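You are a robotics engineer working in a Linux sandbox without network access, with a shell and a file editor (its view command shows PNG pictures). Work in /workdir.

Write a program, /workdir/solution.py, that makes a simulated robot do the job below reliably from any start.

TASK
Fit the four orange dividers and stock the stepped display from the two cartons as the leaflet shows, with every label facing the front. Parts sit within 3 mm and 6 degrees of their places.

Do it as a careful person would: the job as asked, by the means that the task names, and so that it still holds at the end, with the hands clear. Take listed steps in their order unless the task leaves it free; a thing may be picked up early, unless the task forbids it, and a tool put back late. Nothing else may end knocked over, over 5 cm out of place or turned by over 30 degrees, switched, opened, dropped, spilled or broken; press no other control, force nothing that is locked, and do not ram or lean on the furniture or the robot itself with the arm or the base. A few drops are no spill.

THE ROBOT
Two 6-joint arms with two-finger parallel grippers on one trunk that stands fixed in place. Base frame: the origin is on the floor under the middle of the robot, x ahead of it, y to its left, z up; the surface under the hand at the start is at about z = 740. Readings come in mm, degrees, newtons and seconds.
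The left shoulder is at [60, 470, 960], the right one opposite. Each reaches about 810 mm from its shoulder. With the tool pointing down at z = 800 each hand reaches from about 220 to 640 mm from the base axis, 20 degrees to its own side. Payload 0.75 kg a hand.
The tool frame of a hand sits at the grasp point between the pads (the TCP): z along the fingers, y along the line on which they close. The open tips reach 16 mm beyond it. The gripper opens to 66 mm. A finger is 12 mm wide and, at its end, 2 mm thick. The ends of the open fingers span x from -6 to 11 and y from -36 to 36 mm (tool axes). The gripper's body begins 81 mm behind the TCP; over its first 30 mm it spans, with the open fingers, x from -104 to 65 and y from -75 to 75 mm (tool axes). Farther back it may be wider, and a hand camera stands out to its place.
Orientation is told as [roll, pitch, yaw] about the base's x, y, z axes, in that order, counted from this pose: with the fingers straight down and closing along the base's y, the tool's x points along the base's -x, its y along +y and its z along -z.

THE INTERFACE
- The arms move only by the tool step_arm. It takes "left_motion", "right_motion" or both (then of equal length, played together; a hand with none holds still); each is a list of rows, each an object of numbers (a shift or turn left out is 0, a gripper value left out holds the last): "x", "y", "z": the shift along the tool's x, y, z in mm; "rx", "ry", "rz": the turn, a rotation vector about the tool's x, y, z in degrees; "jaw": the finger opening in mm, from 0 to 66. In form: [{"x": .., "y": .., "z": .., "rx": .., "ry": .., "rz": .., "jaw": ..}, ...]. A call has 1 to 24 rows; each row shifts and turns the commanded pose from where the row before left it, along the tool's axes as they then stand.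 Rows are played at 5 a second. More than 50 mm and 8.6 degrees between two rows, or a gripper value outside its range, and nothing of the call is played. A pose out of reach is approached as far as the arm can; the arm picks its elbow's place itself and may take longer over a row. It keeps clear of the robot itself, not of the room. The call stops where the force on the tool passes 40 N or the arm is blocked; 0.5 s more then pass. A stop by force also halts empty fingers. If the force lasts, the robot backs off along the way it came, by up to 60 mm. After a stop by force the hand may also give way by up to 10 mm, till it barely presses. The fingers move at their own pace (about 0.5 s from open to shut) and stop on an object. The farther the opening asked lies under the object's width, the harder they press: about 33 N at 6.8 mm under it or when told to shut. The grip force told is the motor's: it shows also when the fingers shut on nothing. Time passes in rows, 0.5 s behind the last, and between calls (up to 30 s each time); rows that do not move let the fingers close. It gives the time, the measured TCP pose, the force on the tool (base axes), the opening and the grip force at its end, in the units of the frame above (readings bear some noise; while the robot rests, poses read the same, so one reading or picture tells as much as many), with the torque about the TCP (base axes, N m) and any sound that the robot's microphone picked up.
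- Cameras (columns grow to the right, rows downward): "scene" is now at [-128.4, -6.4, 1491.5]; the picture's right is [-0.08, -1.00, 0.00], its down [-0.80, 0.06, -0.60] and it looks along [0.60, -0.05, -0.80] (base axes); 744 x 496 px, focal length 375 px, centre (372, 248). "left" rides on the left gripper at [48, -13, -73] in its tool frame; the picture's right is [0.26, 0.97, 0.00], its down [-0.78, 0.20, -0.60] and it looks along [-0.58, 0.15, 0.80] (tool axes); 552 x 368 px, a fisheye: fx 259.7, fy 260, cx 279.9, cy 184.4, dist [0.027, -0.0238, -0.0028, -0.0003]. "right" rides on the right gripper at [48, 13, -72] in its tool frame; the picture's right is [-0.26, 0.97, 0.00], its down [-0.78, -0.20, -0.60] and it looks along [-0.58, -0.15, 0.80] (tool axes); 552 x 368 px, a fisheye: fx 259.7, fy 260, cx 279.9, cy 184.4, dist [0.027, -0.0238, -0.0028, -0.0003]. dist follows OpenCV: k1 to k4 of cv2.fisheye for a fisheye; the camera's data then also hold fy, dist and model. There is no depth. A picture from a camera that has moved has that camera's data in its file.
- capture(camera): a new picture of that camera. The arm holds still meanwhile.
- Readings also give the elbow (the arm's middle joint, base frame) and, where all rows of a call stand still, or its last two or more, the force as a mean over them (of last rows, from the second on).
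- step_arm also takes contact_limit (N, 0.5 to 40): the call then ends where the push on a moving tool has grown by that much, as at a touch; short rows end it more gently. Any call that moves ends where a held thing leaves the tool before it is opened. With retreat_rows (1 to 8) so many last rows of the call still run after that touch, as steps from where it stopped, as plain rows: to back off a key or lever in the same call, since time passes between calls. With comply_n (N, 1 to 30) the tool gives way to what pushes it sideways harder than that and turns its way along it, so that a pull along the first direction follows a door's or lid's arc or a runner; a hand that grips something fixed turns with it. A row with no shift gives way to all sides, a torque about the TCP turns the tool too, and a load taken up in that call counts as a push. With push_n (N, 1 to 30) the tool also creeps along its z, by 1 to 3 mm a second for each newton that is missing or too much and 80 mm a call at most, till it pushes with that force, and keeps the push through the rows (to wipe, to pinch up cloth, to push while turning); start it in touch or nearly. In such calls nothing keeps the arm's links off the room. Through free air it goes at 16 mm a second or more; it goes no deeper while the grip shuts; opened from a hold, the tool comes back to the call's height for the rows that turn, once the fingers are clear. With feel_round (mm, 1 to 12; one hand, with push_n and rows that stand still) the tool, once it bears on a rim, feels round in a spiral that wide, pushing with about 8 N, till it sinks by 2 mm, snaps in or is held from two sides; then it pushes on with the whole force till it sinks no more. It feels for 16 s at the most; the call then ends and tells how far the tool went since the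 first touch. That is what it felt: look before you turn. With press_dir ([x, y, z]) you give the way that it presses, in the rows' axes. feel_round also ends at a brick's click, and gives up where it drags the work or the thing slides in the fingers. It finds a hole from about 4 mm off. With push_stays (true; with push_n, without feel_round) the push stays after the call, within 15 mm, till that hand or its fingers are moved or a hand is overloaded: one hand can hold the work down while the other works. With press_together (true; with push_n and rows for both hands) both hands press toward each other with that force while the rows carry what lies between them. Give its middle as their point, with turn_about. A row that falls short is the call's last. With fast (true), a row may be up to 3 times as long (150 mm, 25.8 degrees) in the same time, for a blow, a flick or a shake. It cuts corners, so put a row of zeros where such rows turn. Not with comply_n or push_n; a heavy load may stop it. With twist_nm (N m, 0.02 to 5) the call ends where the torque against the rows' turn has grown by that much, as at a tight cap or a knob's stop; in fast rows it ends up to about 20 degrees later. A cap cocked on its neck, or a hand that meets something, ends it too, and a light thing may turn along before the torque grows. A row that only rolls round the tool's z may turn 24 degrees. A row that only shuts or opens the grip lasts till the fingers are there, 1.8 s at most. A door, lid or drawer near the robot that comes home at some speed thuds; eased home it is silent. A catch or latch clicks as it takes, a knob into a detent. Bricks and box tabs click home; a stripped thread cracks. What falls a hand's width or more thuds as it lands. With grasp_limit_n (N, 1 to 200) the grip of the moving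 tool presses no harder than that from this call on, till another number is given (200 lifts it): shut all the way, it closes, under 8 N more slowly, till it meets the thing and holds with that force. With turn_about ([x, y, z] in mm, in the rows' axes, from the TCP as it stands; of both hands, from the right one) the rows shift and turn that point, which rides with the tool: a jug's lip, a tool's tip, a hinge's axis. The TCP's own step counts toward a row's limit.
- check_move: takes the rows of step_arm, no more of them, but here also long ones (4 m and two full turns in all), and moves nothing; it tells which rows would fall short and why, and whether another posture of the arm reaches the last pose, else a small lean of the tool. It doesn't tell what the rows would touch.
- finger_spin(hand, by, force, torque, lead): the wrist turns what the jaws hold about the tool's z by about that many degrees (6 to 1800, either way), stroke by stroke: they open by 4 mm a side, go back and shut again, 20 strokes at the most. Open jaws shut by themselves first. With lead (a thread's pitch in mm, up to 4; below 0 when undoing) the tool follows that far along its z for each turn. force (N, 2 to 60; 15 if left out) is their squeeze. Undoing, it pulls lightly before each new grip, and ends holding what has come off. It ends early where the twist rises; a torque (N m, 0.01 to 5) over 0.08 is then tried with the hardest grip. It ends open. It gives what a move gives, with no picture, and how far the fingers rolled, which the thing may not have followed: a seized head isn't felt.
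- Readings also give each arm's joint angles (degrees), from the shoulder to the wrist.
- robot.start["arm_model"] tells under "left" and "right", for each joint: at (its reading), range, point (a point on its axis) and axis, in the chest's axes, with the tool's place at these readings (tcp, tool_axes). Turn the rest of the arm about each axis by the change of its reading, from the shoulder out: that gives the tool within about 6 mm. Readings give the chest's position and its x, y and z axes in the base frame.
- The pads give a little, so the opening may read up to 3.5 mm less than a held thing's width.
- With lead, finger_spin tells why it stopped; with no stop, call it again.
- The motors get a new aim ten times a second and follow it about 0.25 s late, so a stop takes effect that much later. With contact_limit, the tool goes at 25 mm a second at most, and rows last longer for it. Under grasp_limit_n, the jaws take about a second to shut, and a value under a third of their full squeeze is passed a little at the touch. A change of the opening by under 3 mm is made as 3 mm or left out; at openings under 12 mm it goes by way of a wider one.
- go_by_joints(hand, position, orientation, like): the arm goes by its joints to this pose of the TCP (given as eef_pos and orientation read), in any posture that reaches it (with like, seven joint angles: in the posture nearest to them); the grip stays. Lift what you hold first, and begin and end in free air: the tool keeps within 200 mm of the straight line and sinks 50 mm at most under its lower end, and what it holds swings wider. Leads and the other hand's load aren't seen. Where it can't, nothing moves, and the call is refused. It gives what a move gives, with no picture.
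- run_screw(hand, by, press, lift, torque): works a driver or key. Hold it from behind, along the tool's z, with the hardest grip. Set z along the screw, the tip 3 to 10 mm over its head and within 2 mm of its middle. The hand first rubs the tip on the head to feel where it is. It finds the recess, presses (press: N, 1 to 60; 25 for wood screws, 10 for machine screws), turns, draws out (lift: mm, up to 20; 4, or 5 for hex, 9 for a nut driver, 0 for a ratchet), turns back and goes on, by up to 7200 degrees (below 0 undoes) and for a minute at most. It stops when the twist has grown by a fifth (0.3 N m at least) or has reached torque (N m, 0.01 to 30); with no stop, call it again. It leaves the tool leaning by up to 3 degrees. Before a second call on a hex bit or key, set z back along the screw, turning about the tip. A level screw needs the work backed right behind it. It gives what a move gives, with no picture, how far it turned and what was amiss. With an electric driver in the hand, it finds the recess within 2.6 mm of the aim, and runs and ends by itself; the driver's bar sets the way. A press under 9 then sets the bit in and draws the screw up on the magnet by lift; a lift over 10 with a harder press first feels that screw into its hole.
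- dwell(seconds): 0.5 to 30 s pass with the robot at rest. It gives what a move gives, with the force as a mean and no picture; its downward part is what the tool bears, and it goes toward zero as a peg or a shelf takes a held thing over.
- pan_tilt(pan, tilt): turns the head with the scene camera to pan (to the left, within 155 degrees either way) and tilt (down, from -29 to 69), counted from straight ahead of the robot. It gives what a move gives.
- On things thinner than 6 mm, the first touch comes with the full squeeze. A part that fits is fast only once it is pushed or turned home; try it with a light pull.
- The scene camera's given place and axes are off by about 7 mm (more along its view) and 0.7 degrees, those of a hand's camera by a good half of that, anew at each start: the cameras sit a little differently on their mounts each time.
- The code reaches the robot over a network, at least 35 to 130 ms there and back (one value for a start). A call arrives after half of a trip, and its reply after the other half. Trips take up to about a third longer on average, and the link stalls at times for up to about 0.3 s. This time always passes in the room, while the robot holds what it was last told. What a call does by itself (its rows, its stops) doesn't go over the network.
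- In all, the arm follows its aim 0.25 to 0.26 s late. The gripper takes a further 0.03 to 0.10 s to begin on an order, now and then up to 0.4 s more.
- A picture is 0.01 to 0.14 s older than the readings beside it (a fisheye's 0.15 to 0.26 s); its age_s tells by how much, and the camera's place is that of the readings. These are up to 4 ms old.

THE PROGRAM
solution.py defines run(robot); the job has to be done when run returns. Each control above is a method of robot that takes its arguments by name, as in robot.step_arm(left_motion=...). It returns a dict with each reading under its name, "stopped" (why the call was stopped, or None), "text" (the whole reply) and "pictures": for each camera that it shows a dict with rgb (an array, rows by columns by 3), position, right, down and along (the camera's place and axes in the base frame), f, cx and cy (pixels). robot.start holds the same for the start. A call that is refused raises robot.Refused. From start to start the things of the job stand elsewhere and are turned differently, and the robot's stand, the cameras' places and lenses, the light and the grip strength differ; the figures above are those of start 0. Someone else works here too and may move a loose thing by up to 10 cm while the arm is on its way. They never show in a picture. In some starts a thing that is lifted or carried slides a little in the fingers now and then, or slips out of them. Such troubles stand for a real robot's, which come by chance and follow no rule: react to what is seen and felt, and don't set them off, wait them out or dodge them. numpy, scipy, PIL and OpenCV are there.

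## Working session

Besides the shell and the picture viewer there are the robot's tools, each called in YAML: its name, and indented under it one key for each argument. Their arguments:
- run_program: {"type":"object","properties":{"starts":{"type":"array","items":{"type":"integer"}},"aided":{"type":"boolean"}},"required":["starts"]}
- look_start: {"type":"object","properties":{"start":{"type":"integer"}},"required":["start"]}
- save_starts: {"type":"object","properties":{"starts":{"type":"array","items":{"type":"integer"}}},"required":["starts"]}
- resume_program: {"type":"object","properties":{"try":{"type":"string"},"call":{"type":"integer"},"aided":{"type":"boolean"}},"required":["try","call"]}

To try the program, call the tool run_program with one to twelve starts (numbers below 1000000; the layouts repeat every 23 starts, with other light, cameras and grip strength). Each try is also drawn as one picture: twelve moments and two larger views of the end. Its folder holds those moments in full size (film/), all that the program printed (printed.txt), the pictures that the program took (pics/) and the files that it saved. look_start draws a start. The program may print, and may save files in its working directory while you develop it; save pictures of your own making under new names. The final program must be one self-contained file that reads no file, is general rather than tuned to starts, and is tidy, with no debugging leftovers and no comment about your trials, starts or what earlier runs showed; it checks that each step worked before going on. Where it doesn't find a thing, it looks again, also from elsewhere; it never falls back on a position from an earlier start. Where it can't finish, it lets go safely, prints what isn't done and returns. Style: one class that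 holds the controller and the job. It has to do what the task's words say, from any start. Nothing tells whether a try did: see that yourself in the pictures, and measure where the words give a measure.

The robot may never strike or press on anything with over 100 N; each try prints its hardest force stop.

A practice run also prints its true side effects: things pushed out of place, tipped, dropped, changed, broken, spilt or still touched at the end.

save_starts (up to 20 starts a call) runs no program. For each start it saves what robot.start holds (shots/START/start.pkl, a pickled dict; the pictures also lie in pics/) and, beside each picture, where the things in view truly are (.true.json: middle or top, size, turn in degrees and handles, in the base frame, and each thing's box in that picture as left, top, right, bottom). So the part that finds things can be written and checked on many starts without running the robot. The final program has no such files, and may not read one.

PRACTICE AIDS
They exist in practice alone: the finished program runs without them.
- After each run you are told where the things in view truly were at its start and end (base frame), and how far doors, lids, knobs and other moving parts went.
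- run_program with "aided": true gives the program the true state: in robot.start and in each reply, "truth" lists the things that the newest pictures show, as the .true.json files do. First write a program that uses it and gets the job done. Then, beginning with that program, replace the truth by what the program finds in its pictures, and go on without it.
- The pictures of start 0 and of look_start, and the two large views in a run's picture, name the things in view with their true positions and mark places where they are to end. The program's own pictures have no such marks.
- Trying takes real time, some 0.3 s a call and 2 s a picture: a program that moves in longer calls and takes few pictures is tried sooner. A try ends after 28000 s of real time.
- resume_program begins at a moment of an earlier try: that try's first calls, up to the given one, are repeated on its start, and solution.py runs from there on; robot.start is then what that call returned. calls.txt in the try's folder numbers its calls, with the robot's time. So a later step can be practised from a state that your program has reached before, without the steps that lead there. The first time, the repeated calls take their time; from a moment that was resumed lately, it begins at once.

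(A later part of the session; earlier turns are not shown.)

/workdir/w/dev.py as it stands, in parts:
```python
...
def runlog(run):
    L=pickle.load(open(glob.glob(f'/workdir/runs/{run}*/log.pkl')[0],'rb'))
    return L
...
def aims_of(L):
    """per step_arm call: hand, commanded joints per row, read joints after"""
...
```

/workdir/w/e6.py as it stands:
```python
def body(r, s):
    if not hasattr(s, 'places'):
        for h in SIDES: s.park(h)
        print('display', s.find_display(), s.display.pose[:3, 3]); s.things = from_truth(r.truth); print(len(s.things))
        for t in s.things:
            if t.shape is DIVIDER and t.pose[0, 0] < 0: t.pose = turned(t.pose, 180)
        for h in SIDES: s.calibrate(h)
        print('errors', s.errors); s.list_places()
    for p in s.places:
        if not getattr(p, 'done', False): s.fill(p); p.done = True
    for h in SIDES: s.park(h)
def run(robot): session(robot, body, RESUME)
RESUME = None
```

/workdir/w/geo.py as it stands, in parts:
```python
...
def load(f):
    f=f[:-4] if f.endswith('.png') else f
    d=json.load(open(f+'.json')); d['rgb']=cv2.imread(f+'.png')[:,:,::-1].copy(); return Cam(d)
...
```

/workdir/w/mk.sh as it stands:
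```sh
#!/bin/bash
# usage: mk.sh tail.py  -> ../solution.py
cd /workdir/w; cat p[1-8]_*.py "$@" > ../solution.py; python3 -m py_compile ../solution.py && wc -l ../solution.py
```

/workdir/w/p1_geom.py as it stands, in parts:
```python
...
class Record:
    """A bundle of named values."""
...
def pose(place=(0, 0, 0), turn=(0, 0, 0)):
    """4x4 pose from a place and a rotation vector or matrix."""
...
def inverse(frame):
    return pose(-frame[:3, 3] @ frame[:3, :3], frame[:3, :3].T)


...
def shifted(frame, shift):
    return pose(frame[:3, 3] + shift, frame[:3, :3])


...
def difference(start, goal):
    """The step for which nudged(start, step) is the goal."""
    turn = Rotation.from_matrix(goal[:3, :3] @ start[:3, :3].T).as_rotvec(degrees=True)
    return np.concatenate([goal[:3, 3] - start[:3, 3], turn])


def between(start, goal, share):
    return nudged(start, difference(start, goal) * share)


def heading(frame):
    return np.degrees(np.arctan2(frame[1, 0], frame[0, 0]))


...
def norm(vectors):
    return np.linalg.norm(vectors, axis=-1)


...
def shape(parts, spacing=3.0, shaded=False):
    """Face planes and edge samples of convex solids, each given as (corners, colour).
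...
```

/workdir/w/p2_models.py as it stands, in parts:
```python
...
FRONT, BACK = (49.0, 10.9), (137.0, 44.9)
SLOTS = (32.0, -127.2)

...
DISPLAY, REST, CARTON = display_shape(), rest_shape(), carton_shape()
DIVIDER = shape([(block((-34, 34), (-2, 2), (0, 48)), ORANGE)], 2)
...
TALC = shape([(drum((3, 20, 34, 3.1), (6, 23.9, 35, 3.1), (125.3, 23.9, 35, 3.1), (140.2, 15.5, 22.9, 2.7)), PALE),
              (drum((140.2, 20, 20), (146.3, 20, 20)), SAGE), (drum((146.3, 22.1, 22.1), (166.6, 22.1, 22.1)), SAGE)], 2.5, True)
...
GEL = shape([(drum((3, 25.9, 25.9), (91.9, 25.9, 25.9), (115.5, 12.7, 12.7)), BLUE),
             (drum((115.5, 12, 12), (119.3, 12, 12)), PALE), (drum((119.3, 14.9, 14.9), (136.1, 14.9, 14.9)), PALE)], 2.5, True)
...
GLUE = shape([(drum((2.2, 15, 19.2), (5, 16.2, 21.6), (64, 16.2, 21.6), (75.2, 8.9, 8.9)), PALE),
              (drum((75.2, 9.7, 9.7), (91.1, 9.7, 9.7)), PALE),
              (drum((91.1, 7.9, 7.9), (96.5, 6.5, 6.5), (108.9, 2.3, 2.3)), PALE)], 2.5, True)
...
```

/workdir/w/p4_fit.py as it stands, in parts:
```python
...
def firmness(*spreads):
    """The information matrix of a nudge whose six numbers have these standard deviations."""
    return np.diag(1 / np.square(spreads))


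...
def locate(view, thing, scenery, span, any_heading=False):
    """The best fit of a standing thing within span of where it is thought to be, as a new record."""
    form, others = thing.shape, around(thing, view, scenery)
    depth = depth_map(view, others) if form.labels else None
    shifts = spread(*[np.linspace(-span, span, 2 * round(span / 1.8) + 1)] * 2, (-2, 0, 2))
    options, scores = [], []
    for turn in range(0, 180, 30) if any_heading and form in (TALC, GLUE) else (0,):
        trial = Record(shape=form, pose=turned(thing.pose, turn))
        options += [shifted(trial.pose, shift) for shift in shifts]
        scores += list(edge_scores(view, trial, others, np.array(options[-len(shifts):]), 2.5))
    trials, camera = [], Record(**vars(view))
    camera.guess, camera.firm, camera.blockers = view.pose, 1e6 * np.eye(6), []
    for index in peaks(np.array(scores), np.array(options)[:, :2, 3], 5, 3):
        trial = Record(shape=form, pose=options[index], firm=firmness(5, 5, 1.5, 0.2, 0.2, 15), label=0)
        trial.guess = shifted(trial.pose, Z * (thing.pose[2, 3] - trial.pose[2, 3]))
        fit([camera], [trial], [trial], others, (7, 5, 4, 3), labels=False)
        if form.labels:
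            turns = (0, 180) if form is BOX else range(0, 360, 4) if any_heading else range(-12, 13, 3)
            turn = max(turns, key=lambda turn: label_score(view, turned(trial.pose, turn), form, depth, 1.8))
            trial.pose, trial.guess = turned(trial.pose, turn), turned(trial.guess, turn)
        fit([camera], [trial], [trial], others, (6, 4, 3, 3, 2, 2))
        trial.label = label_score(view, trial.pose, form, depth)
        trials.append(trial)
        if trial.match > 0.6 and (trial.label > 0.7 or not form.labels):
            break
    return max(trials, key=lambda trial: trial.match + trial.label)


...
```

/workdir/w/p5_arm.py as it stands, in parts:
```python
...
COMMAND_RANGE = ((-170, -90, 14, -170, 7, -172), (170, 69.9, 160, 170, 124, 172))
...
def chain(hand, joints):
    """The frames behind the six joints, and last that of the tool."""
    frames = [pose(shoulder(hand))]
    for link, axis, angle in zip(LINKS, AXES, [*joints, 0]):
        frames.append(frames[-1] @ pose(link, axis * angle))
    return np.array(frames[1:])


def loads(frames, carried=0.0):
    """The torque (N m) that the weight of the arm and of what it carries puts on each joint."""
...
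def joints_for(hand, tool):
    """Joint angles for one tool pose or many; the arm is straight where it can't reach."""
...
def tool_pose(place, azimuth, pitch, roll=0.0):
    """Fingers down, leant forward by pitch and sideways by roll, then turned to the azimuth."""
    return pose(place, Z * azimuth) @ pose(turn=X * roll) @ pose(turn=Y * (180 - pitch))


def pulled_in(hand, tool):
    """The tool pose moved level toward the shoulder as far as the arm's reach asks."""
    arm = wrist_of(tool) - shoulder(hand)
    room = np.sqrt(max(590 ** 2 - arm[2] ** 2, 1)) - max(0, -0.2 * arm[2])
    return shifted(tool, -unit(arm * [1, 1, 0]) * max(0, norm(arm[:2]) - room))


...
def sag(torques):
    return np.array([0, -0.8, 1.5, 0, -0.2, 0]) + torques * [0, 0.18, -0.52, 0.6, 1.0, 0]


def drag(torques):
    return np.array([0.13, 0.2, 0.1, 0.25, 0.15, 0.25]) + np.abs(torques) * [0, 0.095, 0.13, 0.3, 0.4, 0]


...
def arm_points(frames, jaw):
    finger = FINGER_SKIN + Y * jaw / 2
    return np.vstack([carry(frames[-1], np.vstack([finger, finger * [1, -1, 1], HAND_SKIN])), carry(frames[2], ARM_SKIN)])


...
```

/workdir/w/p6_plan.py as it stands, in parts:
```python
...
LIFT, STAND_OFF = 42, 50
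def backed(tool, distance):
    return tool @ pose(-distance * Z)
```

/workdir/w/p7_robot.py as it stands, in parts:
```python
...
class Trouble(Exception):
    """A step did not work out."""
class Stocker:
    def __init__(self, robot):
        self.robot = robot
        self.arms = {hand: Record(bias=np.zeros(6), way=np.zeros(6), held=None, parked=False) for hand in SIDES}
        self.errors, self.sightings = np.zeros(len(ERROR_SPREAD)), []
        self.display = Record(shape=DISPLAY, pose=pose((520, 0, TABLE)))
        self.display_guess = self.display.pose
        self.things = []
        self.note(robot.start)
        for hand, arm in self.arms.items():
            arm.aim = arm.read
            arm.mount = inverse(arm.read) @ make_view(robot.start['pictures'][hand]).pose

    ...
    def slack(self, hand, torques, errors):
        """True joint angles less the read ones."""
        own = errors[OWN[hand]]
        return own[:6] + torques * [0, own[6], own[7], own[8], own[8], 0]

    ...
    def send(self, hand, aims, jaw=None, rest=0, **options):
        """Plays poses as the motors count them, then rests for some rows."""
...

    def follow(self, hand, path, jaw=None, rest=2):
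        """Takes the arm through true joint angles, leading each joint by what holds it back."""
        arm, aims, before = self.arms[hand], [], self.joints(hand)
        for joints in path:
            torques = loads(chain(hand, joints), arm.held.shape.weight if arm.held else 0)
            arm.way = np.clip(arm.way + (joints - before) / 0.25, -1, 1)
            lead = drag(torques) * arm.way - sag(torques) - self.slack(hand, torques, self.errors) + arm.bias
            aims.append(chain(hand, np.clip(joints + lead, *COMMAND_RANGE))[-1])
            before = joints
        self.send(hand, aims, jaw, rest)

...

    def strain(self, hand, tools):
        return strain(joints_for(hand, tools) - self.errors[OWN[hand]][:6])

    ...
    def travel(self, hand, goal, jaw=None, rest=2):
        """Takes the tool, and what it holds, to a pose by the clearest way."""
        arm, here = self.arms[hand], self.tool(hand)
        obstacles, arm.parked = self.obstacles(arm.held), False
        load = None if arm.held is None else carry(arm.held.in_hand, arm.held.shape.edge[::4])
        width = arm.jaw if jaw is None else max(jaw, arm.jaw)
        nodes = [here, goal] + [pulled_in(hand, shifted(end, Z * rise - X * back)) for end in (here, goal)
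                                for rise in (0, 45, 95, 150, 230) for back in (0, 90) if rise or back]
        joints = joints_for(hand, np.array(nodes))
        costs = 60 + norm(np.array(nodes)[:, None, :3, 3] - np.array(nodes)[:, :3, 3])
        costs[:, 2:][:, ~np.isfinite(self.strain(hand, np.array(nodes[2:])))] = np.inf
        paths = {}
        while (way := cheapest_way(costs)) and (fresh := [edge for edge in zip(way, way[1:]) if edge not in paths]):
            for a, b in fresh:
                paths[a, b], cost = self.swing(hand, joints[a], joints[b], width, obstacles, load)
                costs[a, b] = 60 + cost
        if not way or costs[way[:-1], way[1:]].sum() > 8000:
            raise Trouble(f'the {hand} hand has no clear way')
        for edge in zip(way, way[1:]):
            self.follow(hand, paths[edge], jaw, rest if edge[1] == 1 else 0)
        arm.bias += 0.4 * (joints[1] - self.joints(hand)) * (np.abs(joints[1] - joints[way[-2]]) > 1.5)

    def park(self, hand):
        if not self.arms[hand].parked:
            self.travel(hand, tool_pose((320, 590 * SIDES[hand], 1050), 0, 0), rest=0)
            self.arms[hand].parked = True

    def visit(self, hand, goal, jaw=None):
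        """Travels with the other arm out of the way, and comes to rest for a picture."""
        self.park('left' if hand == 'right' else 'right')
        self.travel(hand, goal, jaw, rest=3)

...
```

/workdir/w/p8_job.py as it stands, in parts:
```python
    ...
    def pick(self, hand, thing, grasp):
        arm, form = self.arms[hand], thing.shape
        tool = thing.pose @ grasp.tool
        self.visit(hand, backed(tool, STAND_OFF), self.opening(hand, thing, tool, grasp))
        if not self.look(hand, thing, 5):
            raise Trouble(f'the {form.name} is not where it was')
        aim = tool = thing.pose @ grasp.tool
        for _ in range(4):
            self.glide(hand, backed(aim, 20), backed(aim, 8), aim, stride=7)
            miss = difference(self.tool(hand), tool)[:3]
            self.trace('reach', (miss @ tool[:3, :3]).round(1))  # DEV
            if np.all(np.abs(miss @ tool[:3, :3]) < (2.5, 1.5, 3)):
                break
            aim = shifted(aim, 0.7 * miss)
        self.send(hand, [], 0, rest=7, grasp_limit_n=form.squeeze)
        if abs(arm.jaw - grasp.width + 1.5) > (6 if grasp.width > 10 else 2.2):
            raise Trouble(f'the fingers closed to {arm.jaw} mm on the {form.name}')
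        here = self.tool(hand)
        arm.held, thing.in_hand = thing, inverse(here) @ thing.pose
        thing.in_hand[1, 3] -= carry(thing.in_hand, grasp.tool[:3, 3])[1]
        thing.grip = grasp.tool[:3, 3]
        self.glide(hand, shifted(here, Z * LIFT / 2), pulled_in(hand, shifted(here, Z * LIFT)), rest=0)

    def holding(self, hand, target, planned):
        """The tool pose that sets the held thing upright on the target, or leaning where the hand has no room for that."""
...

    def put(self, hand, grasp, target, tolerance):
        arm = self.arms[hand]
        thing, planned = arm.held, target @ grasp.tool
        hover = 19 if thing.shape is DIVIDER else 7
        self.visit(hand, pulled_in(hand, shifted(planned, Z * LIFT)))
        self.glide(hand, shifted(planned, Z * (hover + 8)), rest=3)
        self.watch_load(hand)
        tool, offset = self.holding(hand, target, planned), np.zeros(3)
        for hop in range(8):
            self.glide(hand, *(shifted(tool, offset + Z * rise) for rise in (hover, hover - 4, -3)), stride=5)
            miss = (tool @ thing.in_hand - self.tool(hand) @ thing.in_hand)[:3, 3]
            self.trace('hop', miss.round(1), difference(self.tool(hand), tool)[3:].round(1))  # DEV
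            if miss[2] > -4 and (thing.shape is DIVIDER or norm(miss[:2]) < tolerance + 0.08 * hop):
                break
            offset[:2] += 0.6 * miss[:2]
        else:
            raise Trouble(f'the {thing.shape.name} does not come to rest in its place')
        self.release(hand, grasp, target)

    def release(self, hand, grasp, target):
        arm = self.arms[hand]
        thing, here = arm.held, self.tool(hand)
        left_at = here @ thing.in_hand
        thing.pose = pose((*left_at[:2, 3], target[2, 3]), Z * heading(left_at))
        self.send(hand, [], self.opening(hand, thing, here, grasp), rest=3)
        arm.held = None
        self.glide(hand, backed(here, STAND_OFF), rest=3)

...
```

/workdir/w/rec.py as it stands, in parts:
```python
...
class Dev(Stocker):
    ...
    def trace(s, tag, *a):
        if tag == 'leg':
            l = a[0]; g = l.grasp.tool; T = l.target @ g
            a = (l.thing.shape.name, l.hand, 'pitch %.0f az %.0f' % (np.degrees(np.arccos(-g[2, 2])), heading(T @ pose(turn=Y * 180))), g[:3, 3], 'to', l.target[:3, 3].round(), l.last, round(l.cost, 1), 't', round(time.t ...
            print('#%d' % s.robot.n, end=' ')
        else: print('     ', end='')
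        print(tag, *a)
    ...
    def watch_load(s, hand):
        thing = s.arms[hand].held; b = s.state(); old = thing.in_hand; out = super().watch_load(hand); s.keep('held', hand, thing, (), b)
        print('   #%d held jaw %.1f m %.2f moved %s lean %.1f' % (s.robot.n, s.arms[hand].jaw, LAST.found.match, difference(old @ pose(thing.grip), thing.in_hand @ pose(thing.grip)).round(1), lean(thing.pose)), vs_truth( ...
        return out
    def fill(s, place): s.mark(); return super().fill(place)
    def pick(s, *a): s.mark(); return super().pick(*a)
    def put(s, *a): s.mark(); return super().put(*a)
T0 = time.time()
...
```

View /workdir/w/a.png

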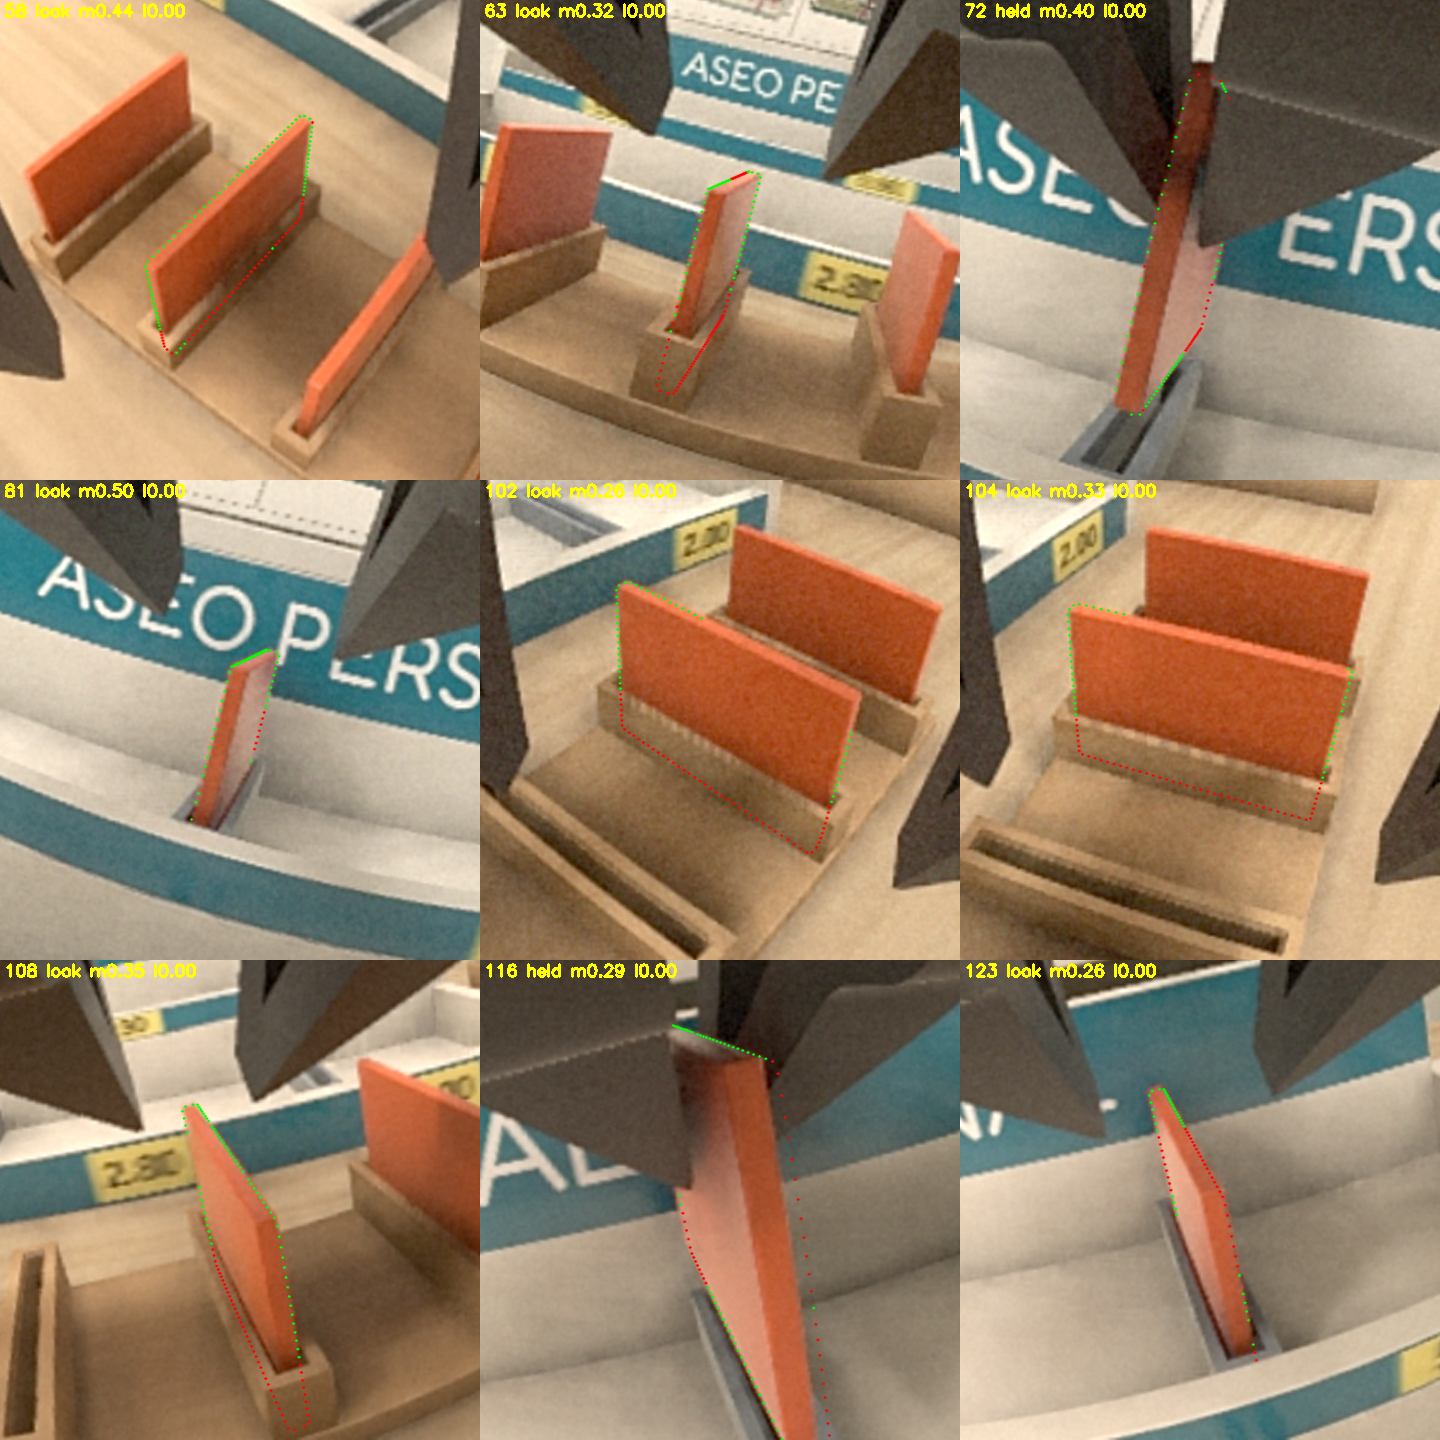

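```bash
cd /workdir/w; export OMP_NUM_THREADS=1 OPENBLAS_NUM_THREADS=1
python3 - <<'E'
s=open('p7_robot.py').read()
a=s.index('    def follow('); b=s.index('    def strain(')
s=s[:a]+'''    def follow(self, hand, path, jaw=None, rest=2, free=True):
        """Takes the arm through true joint angles, leading each joint by what holds it back.

        What is left of the error after a move in free air goes into the lead of the next.
        """
        arm, aims, start = self.arms[hand], [], self.joints(hand)
        for before, joints in zip([start, *path], path):
            torques = loads(chain(hand, joints), arm.held.shape.weight if arm.held else 0)
            arm.way = np.clip(arm.way + (joints - before) / 0.25, -1, 1)
            lead = drag(torques) * arm.way - sag(torques) - self.slack(hand, torques, self.errors) + arm.bias
            aims.append(chain(hand, np.clip(joints + lead, *COMMAND_RANGE))[-1])
        self.send(hand, aims, jaw, rest)
        arm.doubt = min(arm.doubt + 0.2 + np.abs(path[-1] - start).max() / 20, 2)
        if rest and free:
            gain = arm.doubt / (arm.doubt + 1)
            arm.bias = np.clip(arm.bias + gain * (path[-1] - self.joints(hand)), -2, 2)
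            arm.doubt *= 1 - gain

    def glide(self, hand, *goals, stride=9, jaw=None, rest=2, free=True):
        """Takes the tool along straight lines."""
        poses = [self.tool(hand)]
        for goal in goals:
            start, step = poses[-1], difference(poses[-1], goal)
            count = int(max(norm(step[:3]), 3 * norm(step[3:])) / stride) + 1
            poses += [between(start, goal, share) for share in np.arange(1, count + 1) / count]
        self.follow(hand, joints_for(hand, np.array(poses[1:])), jaw, rest, free)

'''+s[b:]
s=s.replace("""        arm.bias += 0.4 * (joints[1] - self.joints(hand)) * (np.abs(joints[1] - joints[way[-2]]) > 1.5)
""","")
s=s.replace("way=np.zeros(6), held=None,","doubt=1, way=np.zeros(6), held=None,")
open('p7_robot.py','w').write(s)

s=open('p4_fit.py').read()
s=s.replace("""        trial = Record(shape=form, pose=options[index], firm=firmness(5, 5, 1.5, 0.2, 0.2, 15), label=0)
        trial.guess = shifted(trial.pose, Z * (thing.pose[2, 3] - trial.pose[2, 3]))
""","""        trial = Record(shape=form, pose=options[index], guess=pose(thing.pose[:3, 3], options[index][:3, :3]),
                       firm=firmness(span / 4, span / 4, 1.5, 0.2, 0.2, span))
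""")
open('p4_fit.py','w').write(s)

s=open('p8_job.py').read()
a=s.index("        aim = tool = thing.pose @ grasp.tool"); b=s.index("        self.send(hand, [], 0, rest=7")
s=s[:a]+'''        tool = thing.pose @ grasp.tool
        self.glide(hand, backed(tool, 0.6 * STAND_OFF), stride=7)
        for again in range(4):
            self.glide(hand, backed(tool, 8), tool, stride=5 if again else 8)
            miss = difference(self.tool(hand), tool)[:3] @ tool[:3, :3]
            self.trace('reach', miss.round(1))  # DEV
            if np.all(np.abs(miss) < (2.5, 1.5, 2.5)):
                break
'''+s[b:]
a=s.index("    def put("); b=s.index("    def release(")
s=s[:a]+'''    def put(self, hand, grasp, target, tolerance):
        """Sets the held thing down, and lifts it again till it lands within the tolerance or in its slot."""
        thing, planned = self.arms[hand].held, target @ grasp.tool
        slot = SLOT_DEPTH if thing.shape is DIVIDER else 0
        self.visit(hand, pulled_in(hand, shifted(planned, Z * LIFT)))
        self.glide(hand, shifted(planned, Z * (slot + 14)), rest=3)
        self.watch_load(hand)
        tool, offset = self.holding(hand, target, planned), np.zeros(3)
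        self.glide(hand, shifted(tool, Z * (slot + 6)), stride=4)
        for hop in range(14):
            rises = ([slot + 7] if hop else []) + [slot + 2, slot - 7 if slot else -2]
            self.glide(hand, *(shifted(tool, offset + Z * rise) for rise in rises), stride=4.6, free=False)
            miss = (tool @ thing.in_hand - self.tool(hand) @ thing.in_hand)[:3, 3]
            self.trace('hop', miss.round(1), difference(self.tool(hand), tool)[3:].round(1))  # DEV
            if -miss[2] < slot - 3 if slot else -miss[2] < 2.5 and norm(miss[:2]) < tolerance + 0.1 * hop:
                break
            offset[:2] += 0.5 * miss[:2]
            offset[2] = 0 if slot else np.clip(offset[2] + 0.5 * miss[2], -4, 0)
        else:
            raise Trouble(f'the {thing.shape.name} does not come to rest in its place')
        if slot:
            self.glide(hand, shifted(tool, offset / 2 - Z * 4), stride=4, free=False)
            self.trace('seat', (tool @ thing.in_hand - self.tool(hand) @ thing.in_hand)[:3, 3].round(1))  # DEV
        self.release(hand, grasp, target)

'''+s[b:]
s=s.replace("""        self.glide(hand, shifted(here, Z * LIFT / 2), pulled_in""","""        self.glide(hand, shifted(here, Z * LIFT / 2), pulled_in""")
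open('p8_job.py','w').write(s)
s=open('p2_models.py').read()
s=s.replace("SLOTS = (32.0, -127.2)","SLOTS, SLOT_DEPTH = (32.0, -127.2), 12.5")
open('p2_models.py','w').write(s)
s=open('e6.py').read()
s=s.replace("        for t in s.things:\n","""        if not any(t.shape is REST for t in s.things):
            d = [t for t in s.things if t.shape is DIVIDER]; s.things.append(Record(shape=REST, pose=pose((*np.mean([t.pose[:2, 3] for t in d], 0), 740), d[0].pose[:3, :3])))
        s.things = [t for t in s.things if t.shape is not CARTON]
        for f, rel in ((GEL, pose((0, -45, 4), (0, 0, 70))), (GLUE, None)):
            if f is GEL: s.things.append(Record(shape=CARTON, pose=[t for t in s.things if t.shape is f][0].pose @ inverse(rel)))
        s.things.append(Record(shape=CARTON, pose=max([t for t in s.things if t.shape is TALC], key=lambda t: heading(t.pose)).pose @ inverse(pose((80, 45, 4), (0, 0, 35)))))
        for t in s.things:
""")
s=s.replace("        if not getattr(p, 'done', False): s.fill(p); p.done = True\n","""        if not getattr(p, 'done', False):
            try: s.fill(p)
            except Trouble as e:
                print('TROUBLE', e)
                if any(a.held for a in s.arms.values()) or 'set down' not in str(e): raise
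            p.done = True
""")
open('e6.py','w').write(s)
E
./mk.sh rec.py e6.py
```

```text
1416 ../solution.py
```

run_program:
  starts: [0]
  aided: true

```text
start 0: the program ran to its end; ended at 130 s after 60 calls; force stops 0; side effects: none; picture: runs/011_start0/film.png
truly, at the start (base frame, mm): shelf divider middle [398.0, 34.0, 772.0], turned -83.0 degrees; shelf divider middle [404.0, -16.0, 772.0], turned -83.0 degrees; shelf divider middle [410.0, -65.0, 772.0], turned -83.0 degrees; shelf divider middle [416.0, -115.0, 772.0], turned -83.0 degrees; baby talc bottle middle [623.0, 451.0, 828.0], turned -29.0 degrees; baby talc bottle middle [664.0, 366.0, 828.0], turned -114.0 degrees; body spray can middle [630.0, -338.0, 808.0], turned -21.0 degrees; body spray can middle [644.0, -427.0, 808.0], turned -126.0 degrees; blue gel bottle middle [560.0, -440.0, 812.0], turned -11.0 degrees; mint toothpaste box middle [562.0, 371.0, 761.0], turned -60.0 degrees; mint toothpaste box middle [494.0, 338.0, 761.0], turned -69.0 degrees; cotton swab tub middle [546.0, -351.0, 787.0], turned -146.0 degrees; cotton swab tub middle [475.0, -452.0, 787.0], turned -41.0 degrees; school glue bottle middle [462.0, -363.0, 798.0], turned -136.0 degrees; divider rest middle [407.0, -40.0, 752.0], turned -83.0 degrees; shallow carton middle [553.0, -395.0, 757.0], turned -81.0 degrees
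truly, at the end (base frame, mm): shelf divider middle [398.0, 34.0, 772.0], turned -83.0 degrees; shelf divider middle [404.0, -16.0, 772.0], turned -83.0 degrees; shelf divider middle [410.0, -65.0, 772.0], turned -83.0 degrees; shelf divider middle [416.0, -115.0, 772.0], turned -83.0 degrees; baby talc bottle middle [623.0, 451.0, 828.0], turned -29.0 degrees; baby talc bottle middle [664.0, 366.0, 828.0], turned -114.0 degrees; body spray can middle [630.0, -338.0, 808.0], turned -21.0 degrees; body spray can middle [644.0, -427.0, 808.0], turned -126.0 degrees; blue gel bottle middle [560.0, -440.0, 812.0], turned -11.0 degrees; mint toothpaste box middle [562.0, 371.0, 761.0], turned -60.0 degrees; mint toothpaste box middle [494.0, 338.0, 761.0], turned -69.0 degrees; cotton swab tub middle [546.0, -351.0, 787.0], turned -146.0 degrees; cotton swab tub middle [475.0, -452.0, 787.0], turned -41.0 degrees; school glue bottle middle [462.0, -363.0, 798.0], turned -136.0 degrees; divider rest middle [407.0, -40.0, 752.0], turned -83.0 degrees; shallow carton middle [553.0, -395.0, 757.0], turned -81.0 degrees
display 0.6666957750816878 [513.65   9.51 740.  ]
16
errors [-3.44 -8.57  0.7   0.55  1.24 -0.3   0.36 -2.9   1.5  -1.32  0.   -0.01  0.08  0.44 -1.2  -2.1   0.05 -0.06 -0.13 -0.87  0.21 -0.48  2.12  1.42 -0.68 -0.04  0.15  0.47  0.34  0.1  -2.9  -0.13 -0.03
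  0.05]
   #58 look divider True m 0.67 l 0.00 true-est [ 2.2 -0.7  0.4] yaw 0.5 tilt 0 z0 748 
#58 leg divider left pitch 66 az 0 [-30.   0.  37.] to [647.  33. 787.] True 3.7 t 99
time: 130.4
left_eef_pos: [311.9, 6.2, 817.2]
left_orientation: [0.9, -67.9, 0.8]
left_wrist_force: [-1.6, 4.2, 2.0]
left_wrist_torque: [0.0, -0.04, 0.15]
left_grip_width: 27.8
left_finger_force: 0.1
left_joint angles: [81.9, 49.6, 0.0, 86.7, -78.5, 70.0, 132.6]
left_elbow: [97.8, 205.8, 1108.9]
left hand out of reach, approached as far as the arm can: row 6 (row 6: the arm would meet the robot's 
TROUBLE the left arm stopped: out of reach
Traceback (most recent call last):
  File "solution.py", line 1385, in session
    try: body(r, s)
         ~~~~^^^^^^
  File "solution.py", line 1409, in body
    try: s.fill(p)
         ~~~~~~^^^
  File "solution.py", line 1376, in fill
    def fill(s, place): s.mark(); return super().fill(place)
                                         ~~~~~~~~~~~~^^^^^^^
  File "solution.py", line 1293, in fill
    self.pick(leg.hand, leg.thing, leg.grasp)
    ~~~~~~~~~^^^^^^^^^^^^^^^^^^^^^^^^^^^^^^^^
  File "solution.py", line 1377, in pick
    def pick(s, *a): s.mark(); return super().pick(*a)
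                                      ~~~~~~~~~~~~^^^^
  File "solution.py", line 1185, in pick
    self.visit(hand, backed(tool, STAND_OFF), self.opening(hand, thing, tool, grasp))
    ~~~~~~~~~~^^^^^^^^^^^^^^^^^^^^^^^^^^^^^^^^^^^^^^^^^^^^^^^^^^^^^^^^^^^^^^^^^^^^^^^
  File "solution.py", line 1025, in visit
    self.travel(hand, goal, jaw, rest=3)
    ~~~~~~~~~~~^^^^^^^^^^^^^^^^^^^^^^^^^
  File "solution.py", line 1015, in travel
    self.follow(hand, paths[edge], jaw, rest if edge[1] == 1 else 0)
    ~~~~~~~~~~~^^^^^^^^^^^^^^^^^^^^^^^^^^^^^^^^^^^^^^^^^^^^^^^^^^^^^
  File "solution.py", line 949, in follow
    self.send(hand, aims, jaw, rest)
    ~~~~~~~~~^^^^^^^^^^^^^^^^^^^^^^^
  File "solution.py", line 936, in send
    raise Trouble(f"the {hand} arm stopped: {reply['stopped'] or 'out of reach'}")
<run_path>.Trouble: the left arm stopped: out of reach
calls 60 time 105
```

```bash
cd /workdir/w; export OMP_NUM_THREADS=1 OPENBLAS_NUM_THREADS=1
cat > t.py <<'E'
from dev import *
L=runlog('011'); A=aims_of(L); c=A[-1]; print(c.text[380:]); print(c.cmd); print(A[-2].cmd[-3:])
for q in c.cmd: f=chain('left',q); print(f[-1][:3,3],f[4][:3,3],f[2][:3,3])
E
python3 t.py
```

```text
ld meet the robot's body; short by 4.0 mm and 0.0 degrees)
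right_eef_pos: [321.4, -591.1, 1044.1]
right_orientation: [-0.8, -0.2, 0.3]
right_wrist_force: [2.6, -1.1, 0.6]
right_wrist_torque: [-0.06, -0.05, 0.0]
right_grip_width: 65.9
right_finger_force: 0.1
right_joint angles: [-24.4, -13.6, 0.0, 107.8, -0.7, 85.4, -24.7]
right_elbow: [48.0, -465.0, 1265.9]
left joints allow a turn about the tool's z of: [100.0, -40.0]
chest position: [0.2, -0.1, 959.9]
chest axes: [[1.0, 0.0, 0.0], [0.0, 1.0, 0.0], [0.0, 0.0, 1.0]]
head pan, tilt: [0.1, 44.1]
[[ -91.43   38.83   89.67   70.67   79.14 -127.2 ]
 [ -89.41   41.26   88.73   72.62   77.15 -128.42]
 [ -86.72   44.48   87.84   74.84   74.51 -130.04]
 [ -84.02   47.71   86.95   77.05   71.87 -131.67]
 [ -82.31   49.78   86.37   78.45   70.18 -132.71]
 [ -81.45   50.81   86.09   79.16   69.33 -133.23]
 [ -81.43   50.83   86.08   79.17   69.32 -133.24]
 [ -81.43   50.83   86.08   79.17   69.32 -133.24]
 [ -81.43   50.83   86.08   79.17   69.32 -133.24]
 [ -81.43   50.83   86.08   79.17   69.32 -133.24]]
[[ -90.68   36.09   89.71   66.66   79.82 -119.54]
 [ -92.04   35.96   90.28   69.01   80.44 -124.31]
 [ -92.69   35.9    90.55   70.13   80.73 -126.59]]
[233.69   6.88 895.01] [ 48.32   0.52 969.28] [  54.16  235.21 1156.06]
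[250.76   2.52 880.05] [ 64.89  -2.75 953.17] [  62.51  227.08 1145.97]
[273.05   1.07 856.82] [ 87.2   -4.04 929.99] [  74.5   217.4  1131.99]
[295.05   1.91 832.6 ] [109.52  -3.11 906.59] [  87.31  209.11 1117.46]
[308.83   3.67 816.64] [123.68  -1.36 891.56] [  95.85  204.6  1107.91]
[315.62   4.9  808.52] [130.71  -0.14 884.03] [ 100.22  202.58 1103.06]
[315.76   4.93 808.34] [130.85  -0.11 883.87] [ 100.31  202.53 1102.96]
[315.76   4.93 808.34] [130.85  -0.11 883.87] [ 100.31  202.53 1102.96]
[315.76   4.93 808.34] [130.85  -0.11 883.87] [ 100.31  202.53 1102.96]
[315.76   4.93 808.34] [130.85  -0.11 883.87] [ 100.31  202.53 1102.96]
```

```bash
cd /workdir/w; export OMP_NUM_THREADS=1 OPENBLAS_NUM_THREADS=1
cat > e7.py <<'E'
def run(robot):
    s = Stocker(robot); s.park('right'); s.travel('left', tool_pose((360, 50, 960), -20, 40)); out = []
    def rows_to(P):
        rows = []; a = s.arms['left'].aim
        for b in P:
            l = difference(a, b).reshape(2, 3) @ a[:3, :3]; rows.append(dict(zip(('x', 'y', 'z', 'rx', 'ry', 'rz'), l.ravel().tolist()))); a = b
        return rows
    first = True
    for pitch in (30, 50, 66):
        for az in (0, -45):
            for y in (-100, 0, 100, 200):
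                for x in (240, 280, 320, 360):
                    P = [tool_pose((x, y, z), az, pitch) for z in range(900, 749, -10)]
                    ok = np.isfinite(strain(joints_for('left', np.array(P))))
                    if not ok[:6].all(): continue
                    P = [p for p, k in zip(P, ok) if k]
                    rep = robot.check_move(left_motion=rows_to(P)); out.append((pitch, az, y, x, P, rep['text']))
                    if first and 'body' in rep['text']: print(rep['text']); first = False
    pickle.dump(out, open('probe.pkl', 'wb'))
import pickle
E
./mk.sh e7.py
```

```text
1329 ../solution.py
```

run_program:
  starts: [0]
  aided: true

```text
start 0: the program ran to its end; ended at 13 s after 75 calls; force stops 0; side effects: none; picture: runs/012_start0/film.png
truly, at the start (base frame, mm): shelf divider middle [398.0, 34.0, 772.0], turned -83.0 degrees; shelf divider middle [404.0, -16.0, 772.0], turned -83.0 degrees; shelf divider middle [410.0, -65.0, 772.0], turned -83.0 degrees; shelf divider middle [416.0, -115.0, 772.0], turned -83.0 degrees; baby talc bottle middle [623.0, 451.0, 828.0], turned -29.0 degrees; baby talc bottle middle [664.0, 366.0, 828.0], turned -114.0 degrees; body spray can middle [630.0, -338.0, 808.0], turned -21.0 degrees; body spray can middle [644.0, -427.0, 808.0], turned -126.0 degrees; blue gel bottle middle [560.0, -440.0, 812.0], turned -11.0 degrees; mint toothpaste box middle [562.0, 371.0, 761.0], turned -60.0 degrees; mint toothpaste box middle [494.0, 338.0, 761.0], turned -69.0 degrees; cotton swab tub middle [546.0, -351.0, 787.0], turned -146.0 degrees; cotton swab tub middle [475.0, -452.0, 787.0], turned -41.0 degrees; school glue bottle middle [462.0, -363.0, 798.0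], turned -136.0 degrees; divider rest middle [407.0, -40.0, 752.0], turned -83.0 degrees; shallow carton middle [553.0, -395.0, 757.0], turned -81.0 degrees
truly, at the end (base frame, mm): shelf divider middle [398.0, 34.0, 772.0], turned -83.0 degrees; shelf divider middle [404.0, -16.0, 772.0], turned -83.0 degrees; shelf divider middle [410.0, -65.0, 772.0], turned -83.0 degrees; shelf divider middle [416.0, -115.0, 772.0], turned -83.0 degrees; baby talc bottle middle [623.0, 451.0, 828.0], turned -29.0 degrees; baby talc bottle middle [664.0, 366.0, 828.0], turned -114.0 degrees; body spray can middle [630.0, -338.0, 808.0], turned -21.0 degrees; body spray can middle [644.0, -427.0, 808.0], turned -126.0 degrees; blue gel bottle middle [560.0, -440.0, 812.0], turned -11.0 degrees; mint toothpaste box middle [562.0, 371.0, 761.0], turned -60.0 degrees; mint toothpaste box middle [494.0, 338.0, 761.0], turned -69.0 degrees; cotton swab tub middle [546.0, -351.0, 787.0], turned -146.0 degrees; cotton swab tub middle [475.0, -452.0, 787.0], turned -41.0 degrees; school glue bottle middle [462.0, -363.0, 798.0], turned -136.0 degrees; divider rest middle [407.0, -40.0, 752.0], turned -83.0 degrees; shallow carton middle [553.0, -395.0, 757.0], turned -81.0 degrees
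left hand would fall short: row 13, 14, 15, 16 (row 13: the arm would meet the robot's body; short by 13.0 mm and 0.0 degrees; no clear posture reaches the last pose from here)
```

```bash
cd /workdir/w; export OMP_NUM_THREADS=1 OPENBLAS_NUM_THREADS=1
cat > t.py <<'E'
from dev import *
import re
for pitch,az,y,x,P,txt in pickle.load(open(glob.glob('../runs/012*/probe.pkl')[0],'rb')):
    m=re.search(r"\(row (\d+): ([^;]*);",txt)
    if m:
        T=P[int(m[1])-1]; pts=arm_points(chain('left',joints_for('left',T)),66)
        print(pitch,az,y,x,'z',T[2,3],m[2][-12:],' lowest z for x<',[(xx,round(pts[pts[:,0]<xx][:,2].min(initial=999))) for xx in (150,180,200,220,250)])
    else: print(pitch,az,y,x,'ok to',P[-1][2,3])
E
python3 t.py
```

```text
30 0 -100 240 z 780.0 robot's body  lowest z for x< [(150, 806), (180, 806), (200, 805), (220, 789), (250, 762)]
30 0 -100 280 ok to 750.0
30 0 -100 320 ok to 770.0
30 0 0 240 z 790.0 robot's body  lowest z for x< [(150, 816), (180, 816), (200, 815), (220, 799), (250, 772)]
30 0 0 280 ok to 750.0
30 0 0 320 ok to 750.0
30 0 0 360 ok to 750.0
30 0 100 240 z 790.0 robot's body  lowest z for x< [(150, 816), (180, 816), (200, 815), (220, 799), (250, 772)]
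30 0 100 280 ok to 750.0
30 0 100 320 ok to 750.0
30 0 100 360 ok to 750.0
30 0 200 240 z 790.0 robot's body  lowest z for x< [(150, 816), (180, 816), (200, 815), (220, 799), (250, 772)]
30 0 200 280 ok to 750.0
30 0 200 320 ok to 750.0
30 0 200 360 ok to 750.0
30 -45 -100 240 z 800.0 robot's body  lowest z for x< [(150, 858), (180, 819), (200, 801), (220, 782), (250, 782)]
30 -45 -100 280 ok to 750.0
30 -45 -100 320 ok to 750.0
30 -45 -100 360 ok to 750.0
30 -45 0 240 z 800.0 robot's body  lowest z for x< [(150, 858), (180, 819), (200, 801), (220, 782), (250, 782)]
30 -45 0 280 ok to 750.0
30 -45 0 320 ok to 750.0
30 -45 0 360 ok to 750.0
30 -45 100 240 z 800.0 robot's body  lowest z for x< [(150, 858), (180, 819), (200, 801), (220, 782), (250, 782)]
30 -45 100 280 ok to 820.0
30 -45 100 320 ok to 830.0
30 -45 100 360 ok to 820.0
50 0 -100 240 z 820.0 robot's body  lowest z for x< [(150, 814), (180, 814), (200, 814), (220, 814), (250, 804)]
50 0 -100 280 z 810.0 robot's body  lowest z for x< [(150, 872), (180, 809), (200, 804), (220, 804), (250, 804)]
50 0 -100 320 ok to 770.0
50 0 -100 360 ok to 800.0
50 0 0 240 z 820.0 robot's body  lowest z for x< [(150, 814), (180, 814), (200, 814), (220, 814), (250, 804)]
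50 0 0 280 z 820.0 robot's body  lowest z for x< [(150, 882), (180, 819), (200, 814), (220, 814), (250, 814)]
50 0 0 320 z 750.0 robot's body  lowest z for x< [(150, 850), (180, 825), (200, 812), (220, 749), (250, 744)]
50 0 0 360 ok to 750.0
50 0 100 240 z 820.0 robot's body  lowest z for x< [(150, 814), (180, 814), (200, 814), (220, 814), (250, 804)]
50 0 100 280 z 820.0 robot's body  lowest z for x< [(150, 882), (180, 819), (200, 814), (220, 814), (250, 814)]
50 0 100 320 z 750.0 robot's body  lowest z for x< [(150, 850), (180, 825), (200, 812), (220, 749), (250, 744)]
50 0 100 360 ok to 750.0
50 0 200 240 z 820.0 robot's body  lowest z for x< [(150, 814), (180, 814), (200, 814), (220, 814), (250, 804)]
50 0 200 280 z 820.0 robot's body  lowest z for x< [(150, 882), (180, 819), (200, 814), (220, 814), (250, 814)]
50 0 200 320 ok to 770.0
50 0 200 360 ok to 750.0
50 -45 -100 240 z 820.0 robot's body  lowest z for x< [(150, 824), (180, 814), (200, 814), (220, 806), (250, 804)]
50 -45 -100 280 z 770.0 robot's body  lowest z for x< [(150, 845), (180, 804), (200, 764), (220, 764), (250, 761)]
50 -45 -100 320 ok to 750.0
50 -45 -100 360 ok to 750.0
50 -45 0 240 z 820.0 robot's body  lowest z for x< [(150, 824), (180, 814), (200, 814), (220, 806), (250, 804)]
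50 -45 0 280 z 780.0 robot's body  lowest z for x< [(150, 855), (180, 814), (200, 774), (220, 774), (250, 771)]
50 -45 0 320 ok to 760.0
50 -45 100 240 z 820.0 robot's body  lowest z for x< [(150, 824), (180, 814), (200, 814), (220, 806), (250, 804)]
50 -45 100 280 ok to 850.0
66 0 -100 240 z 840.0 robot's body  lowest z for x< [(150, 812), (180, 808), (200, 808), (220, 808), (250, 808)]
66 0 -100 280 z 830.0 robot's body  lowest z for x< [(150, 853), (180, 805), (200, 798), (220, 798), (250, 798)]
66 0 -100 320 ok to 810.0
66 0 -100 360 ok to 830.0
66 0 0 240 z 850.0 robot's body  lowest z for x< [(150, 822), (180, 818), (200, 818), (220, 818), (250, 818)]
66 0 0 280 z 830.0 robot's body  lowest z for x< [(150, 853), (180, 805), (200, 798), (220, 798), (250, 798)]
66 0 0 320 z 800.0 robot's body  lowest z for x< [(150, 839), (180, 823), (200, 815), (220, 775), (250, 768)]
66 0 0 360 z 770.0 robot's body  lowest z for x< [(150, 825), (180, 809), (200, 801), (220, 793), (250, 748)]
66 0 100 240 z 850.0 robot's body  lowest z for x< [(150, 822), (180, 818), (200, 818), (220, 818), (250, 818)]
66 0 100 280 z 840.0 robot's body  lowest z for x< [(150, 863), (180, 815), (200, 808), (220, 808), (250, 808)]
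66 0 100 320 z 800.0 robot's body  lowest z for x< [(150, 839), (180, 823), (200, 815), (220, 775), (250, 768)]
66 0 100 360 z 770.0 robot's body  lowest z for x< [(150, 825), (180, 809), (200, 801), (220, 793), (250, 748)]
66 0 200 240 z 850.0 robot's body  lowest z for x< [(150, 822), (180, 818), (200, 818), (220, 818), (250, 818)]
66 0 200 280 ok to 850.0
66 0 200 320 ok to 840.0
66 0 200 360 ok to 830.0
66 -45 -100 240 z 850.0 robot's body  lowest z for x< [(150, 828), (180, 818), (200, 818), (220, 818), (250, 818)]
66 -45 -100 280 z 800.0 robot's body  lowest z for x< [(150, 831), (180, 807), (200, 772), (220, 768), (250, 768)]
66 -45 -100 320 z 750.0 robot's body  lowest z for x< [(150, 805), (180, 781), (200, 768), (220, 757), (250, 718)]
66 -45 -100 360 ok to 790.0
66 -45 0 240 z 850.0 robot's body  lowest z for x< [(150, 828), (180, 818), (200, 818), (220, 818), (250, 818)]
```

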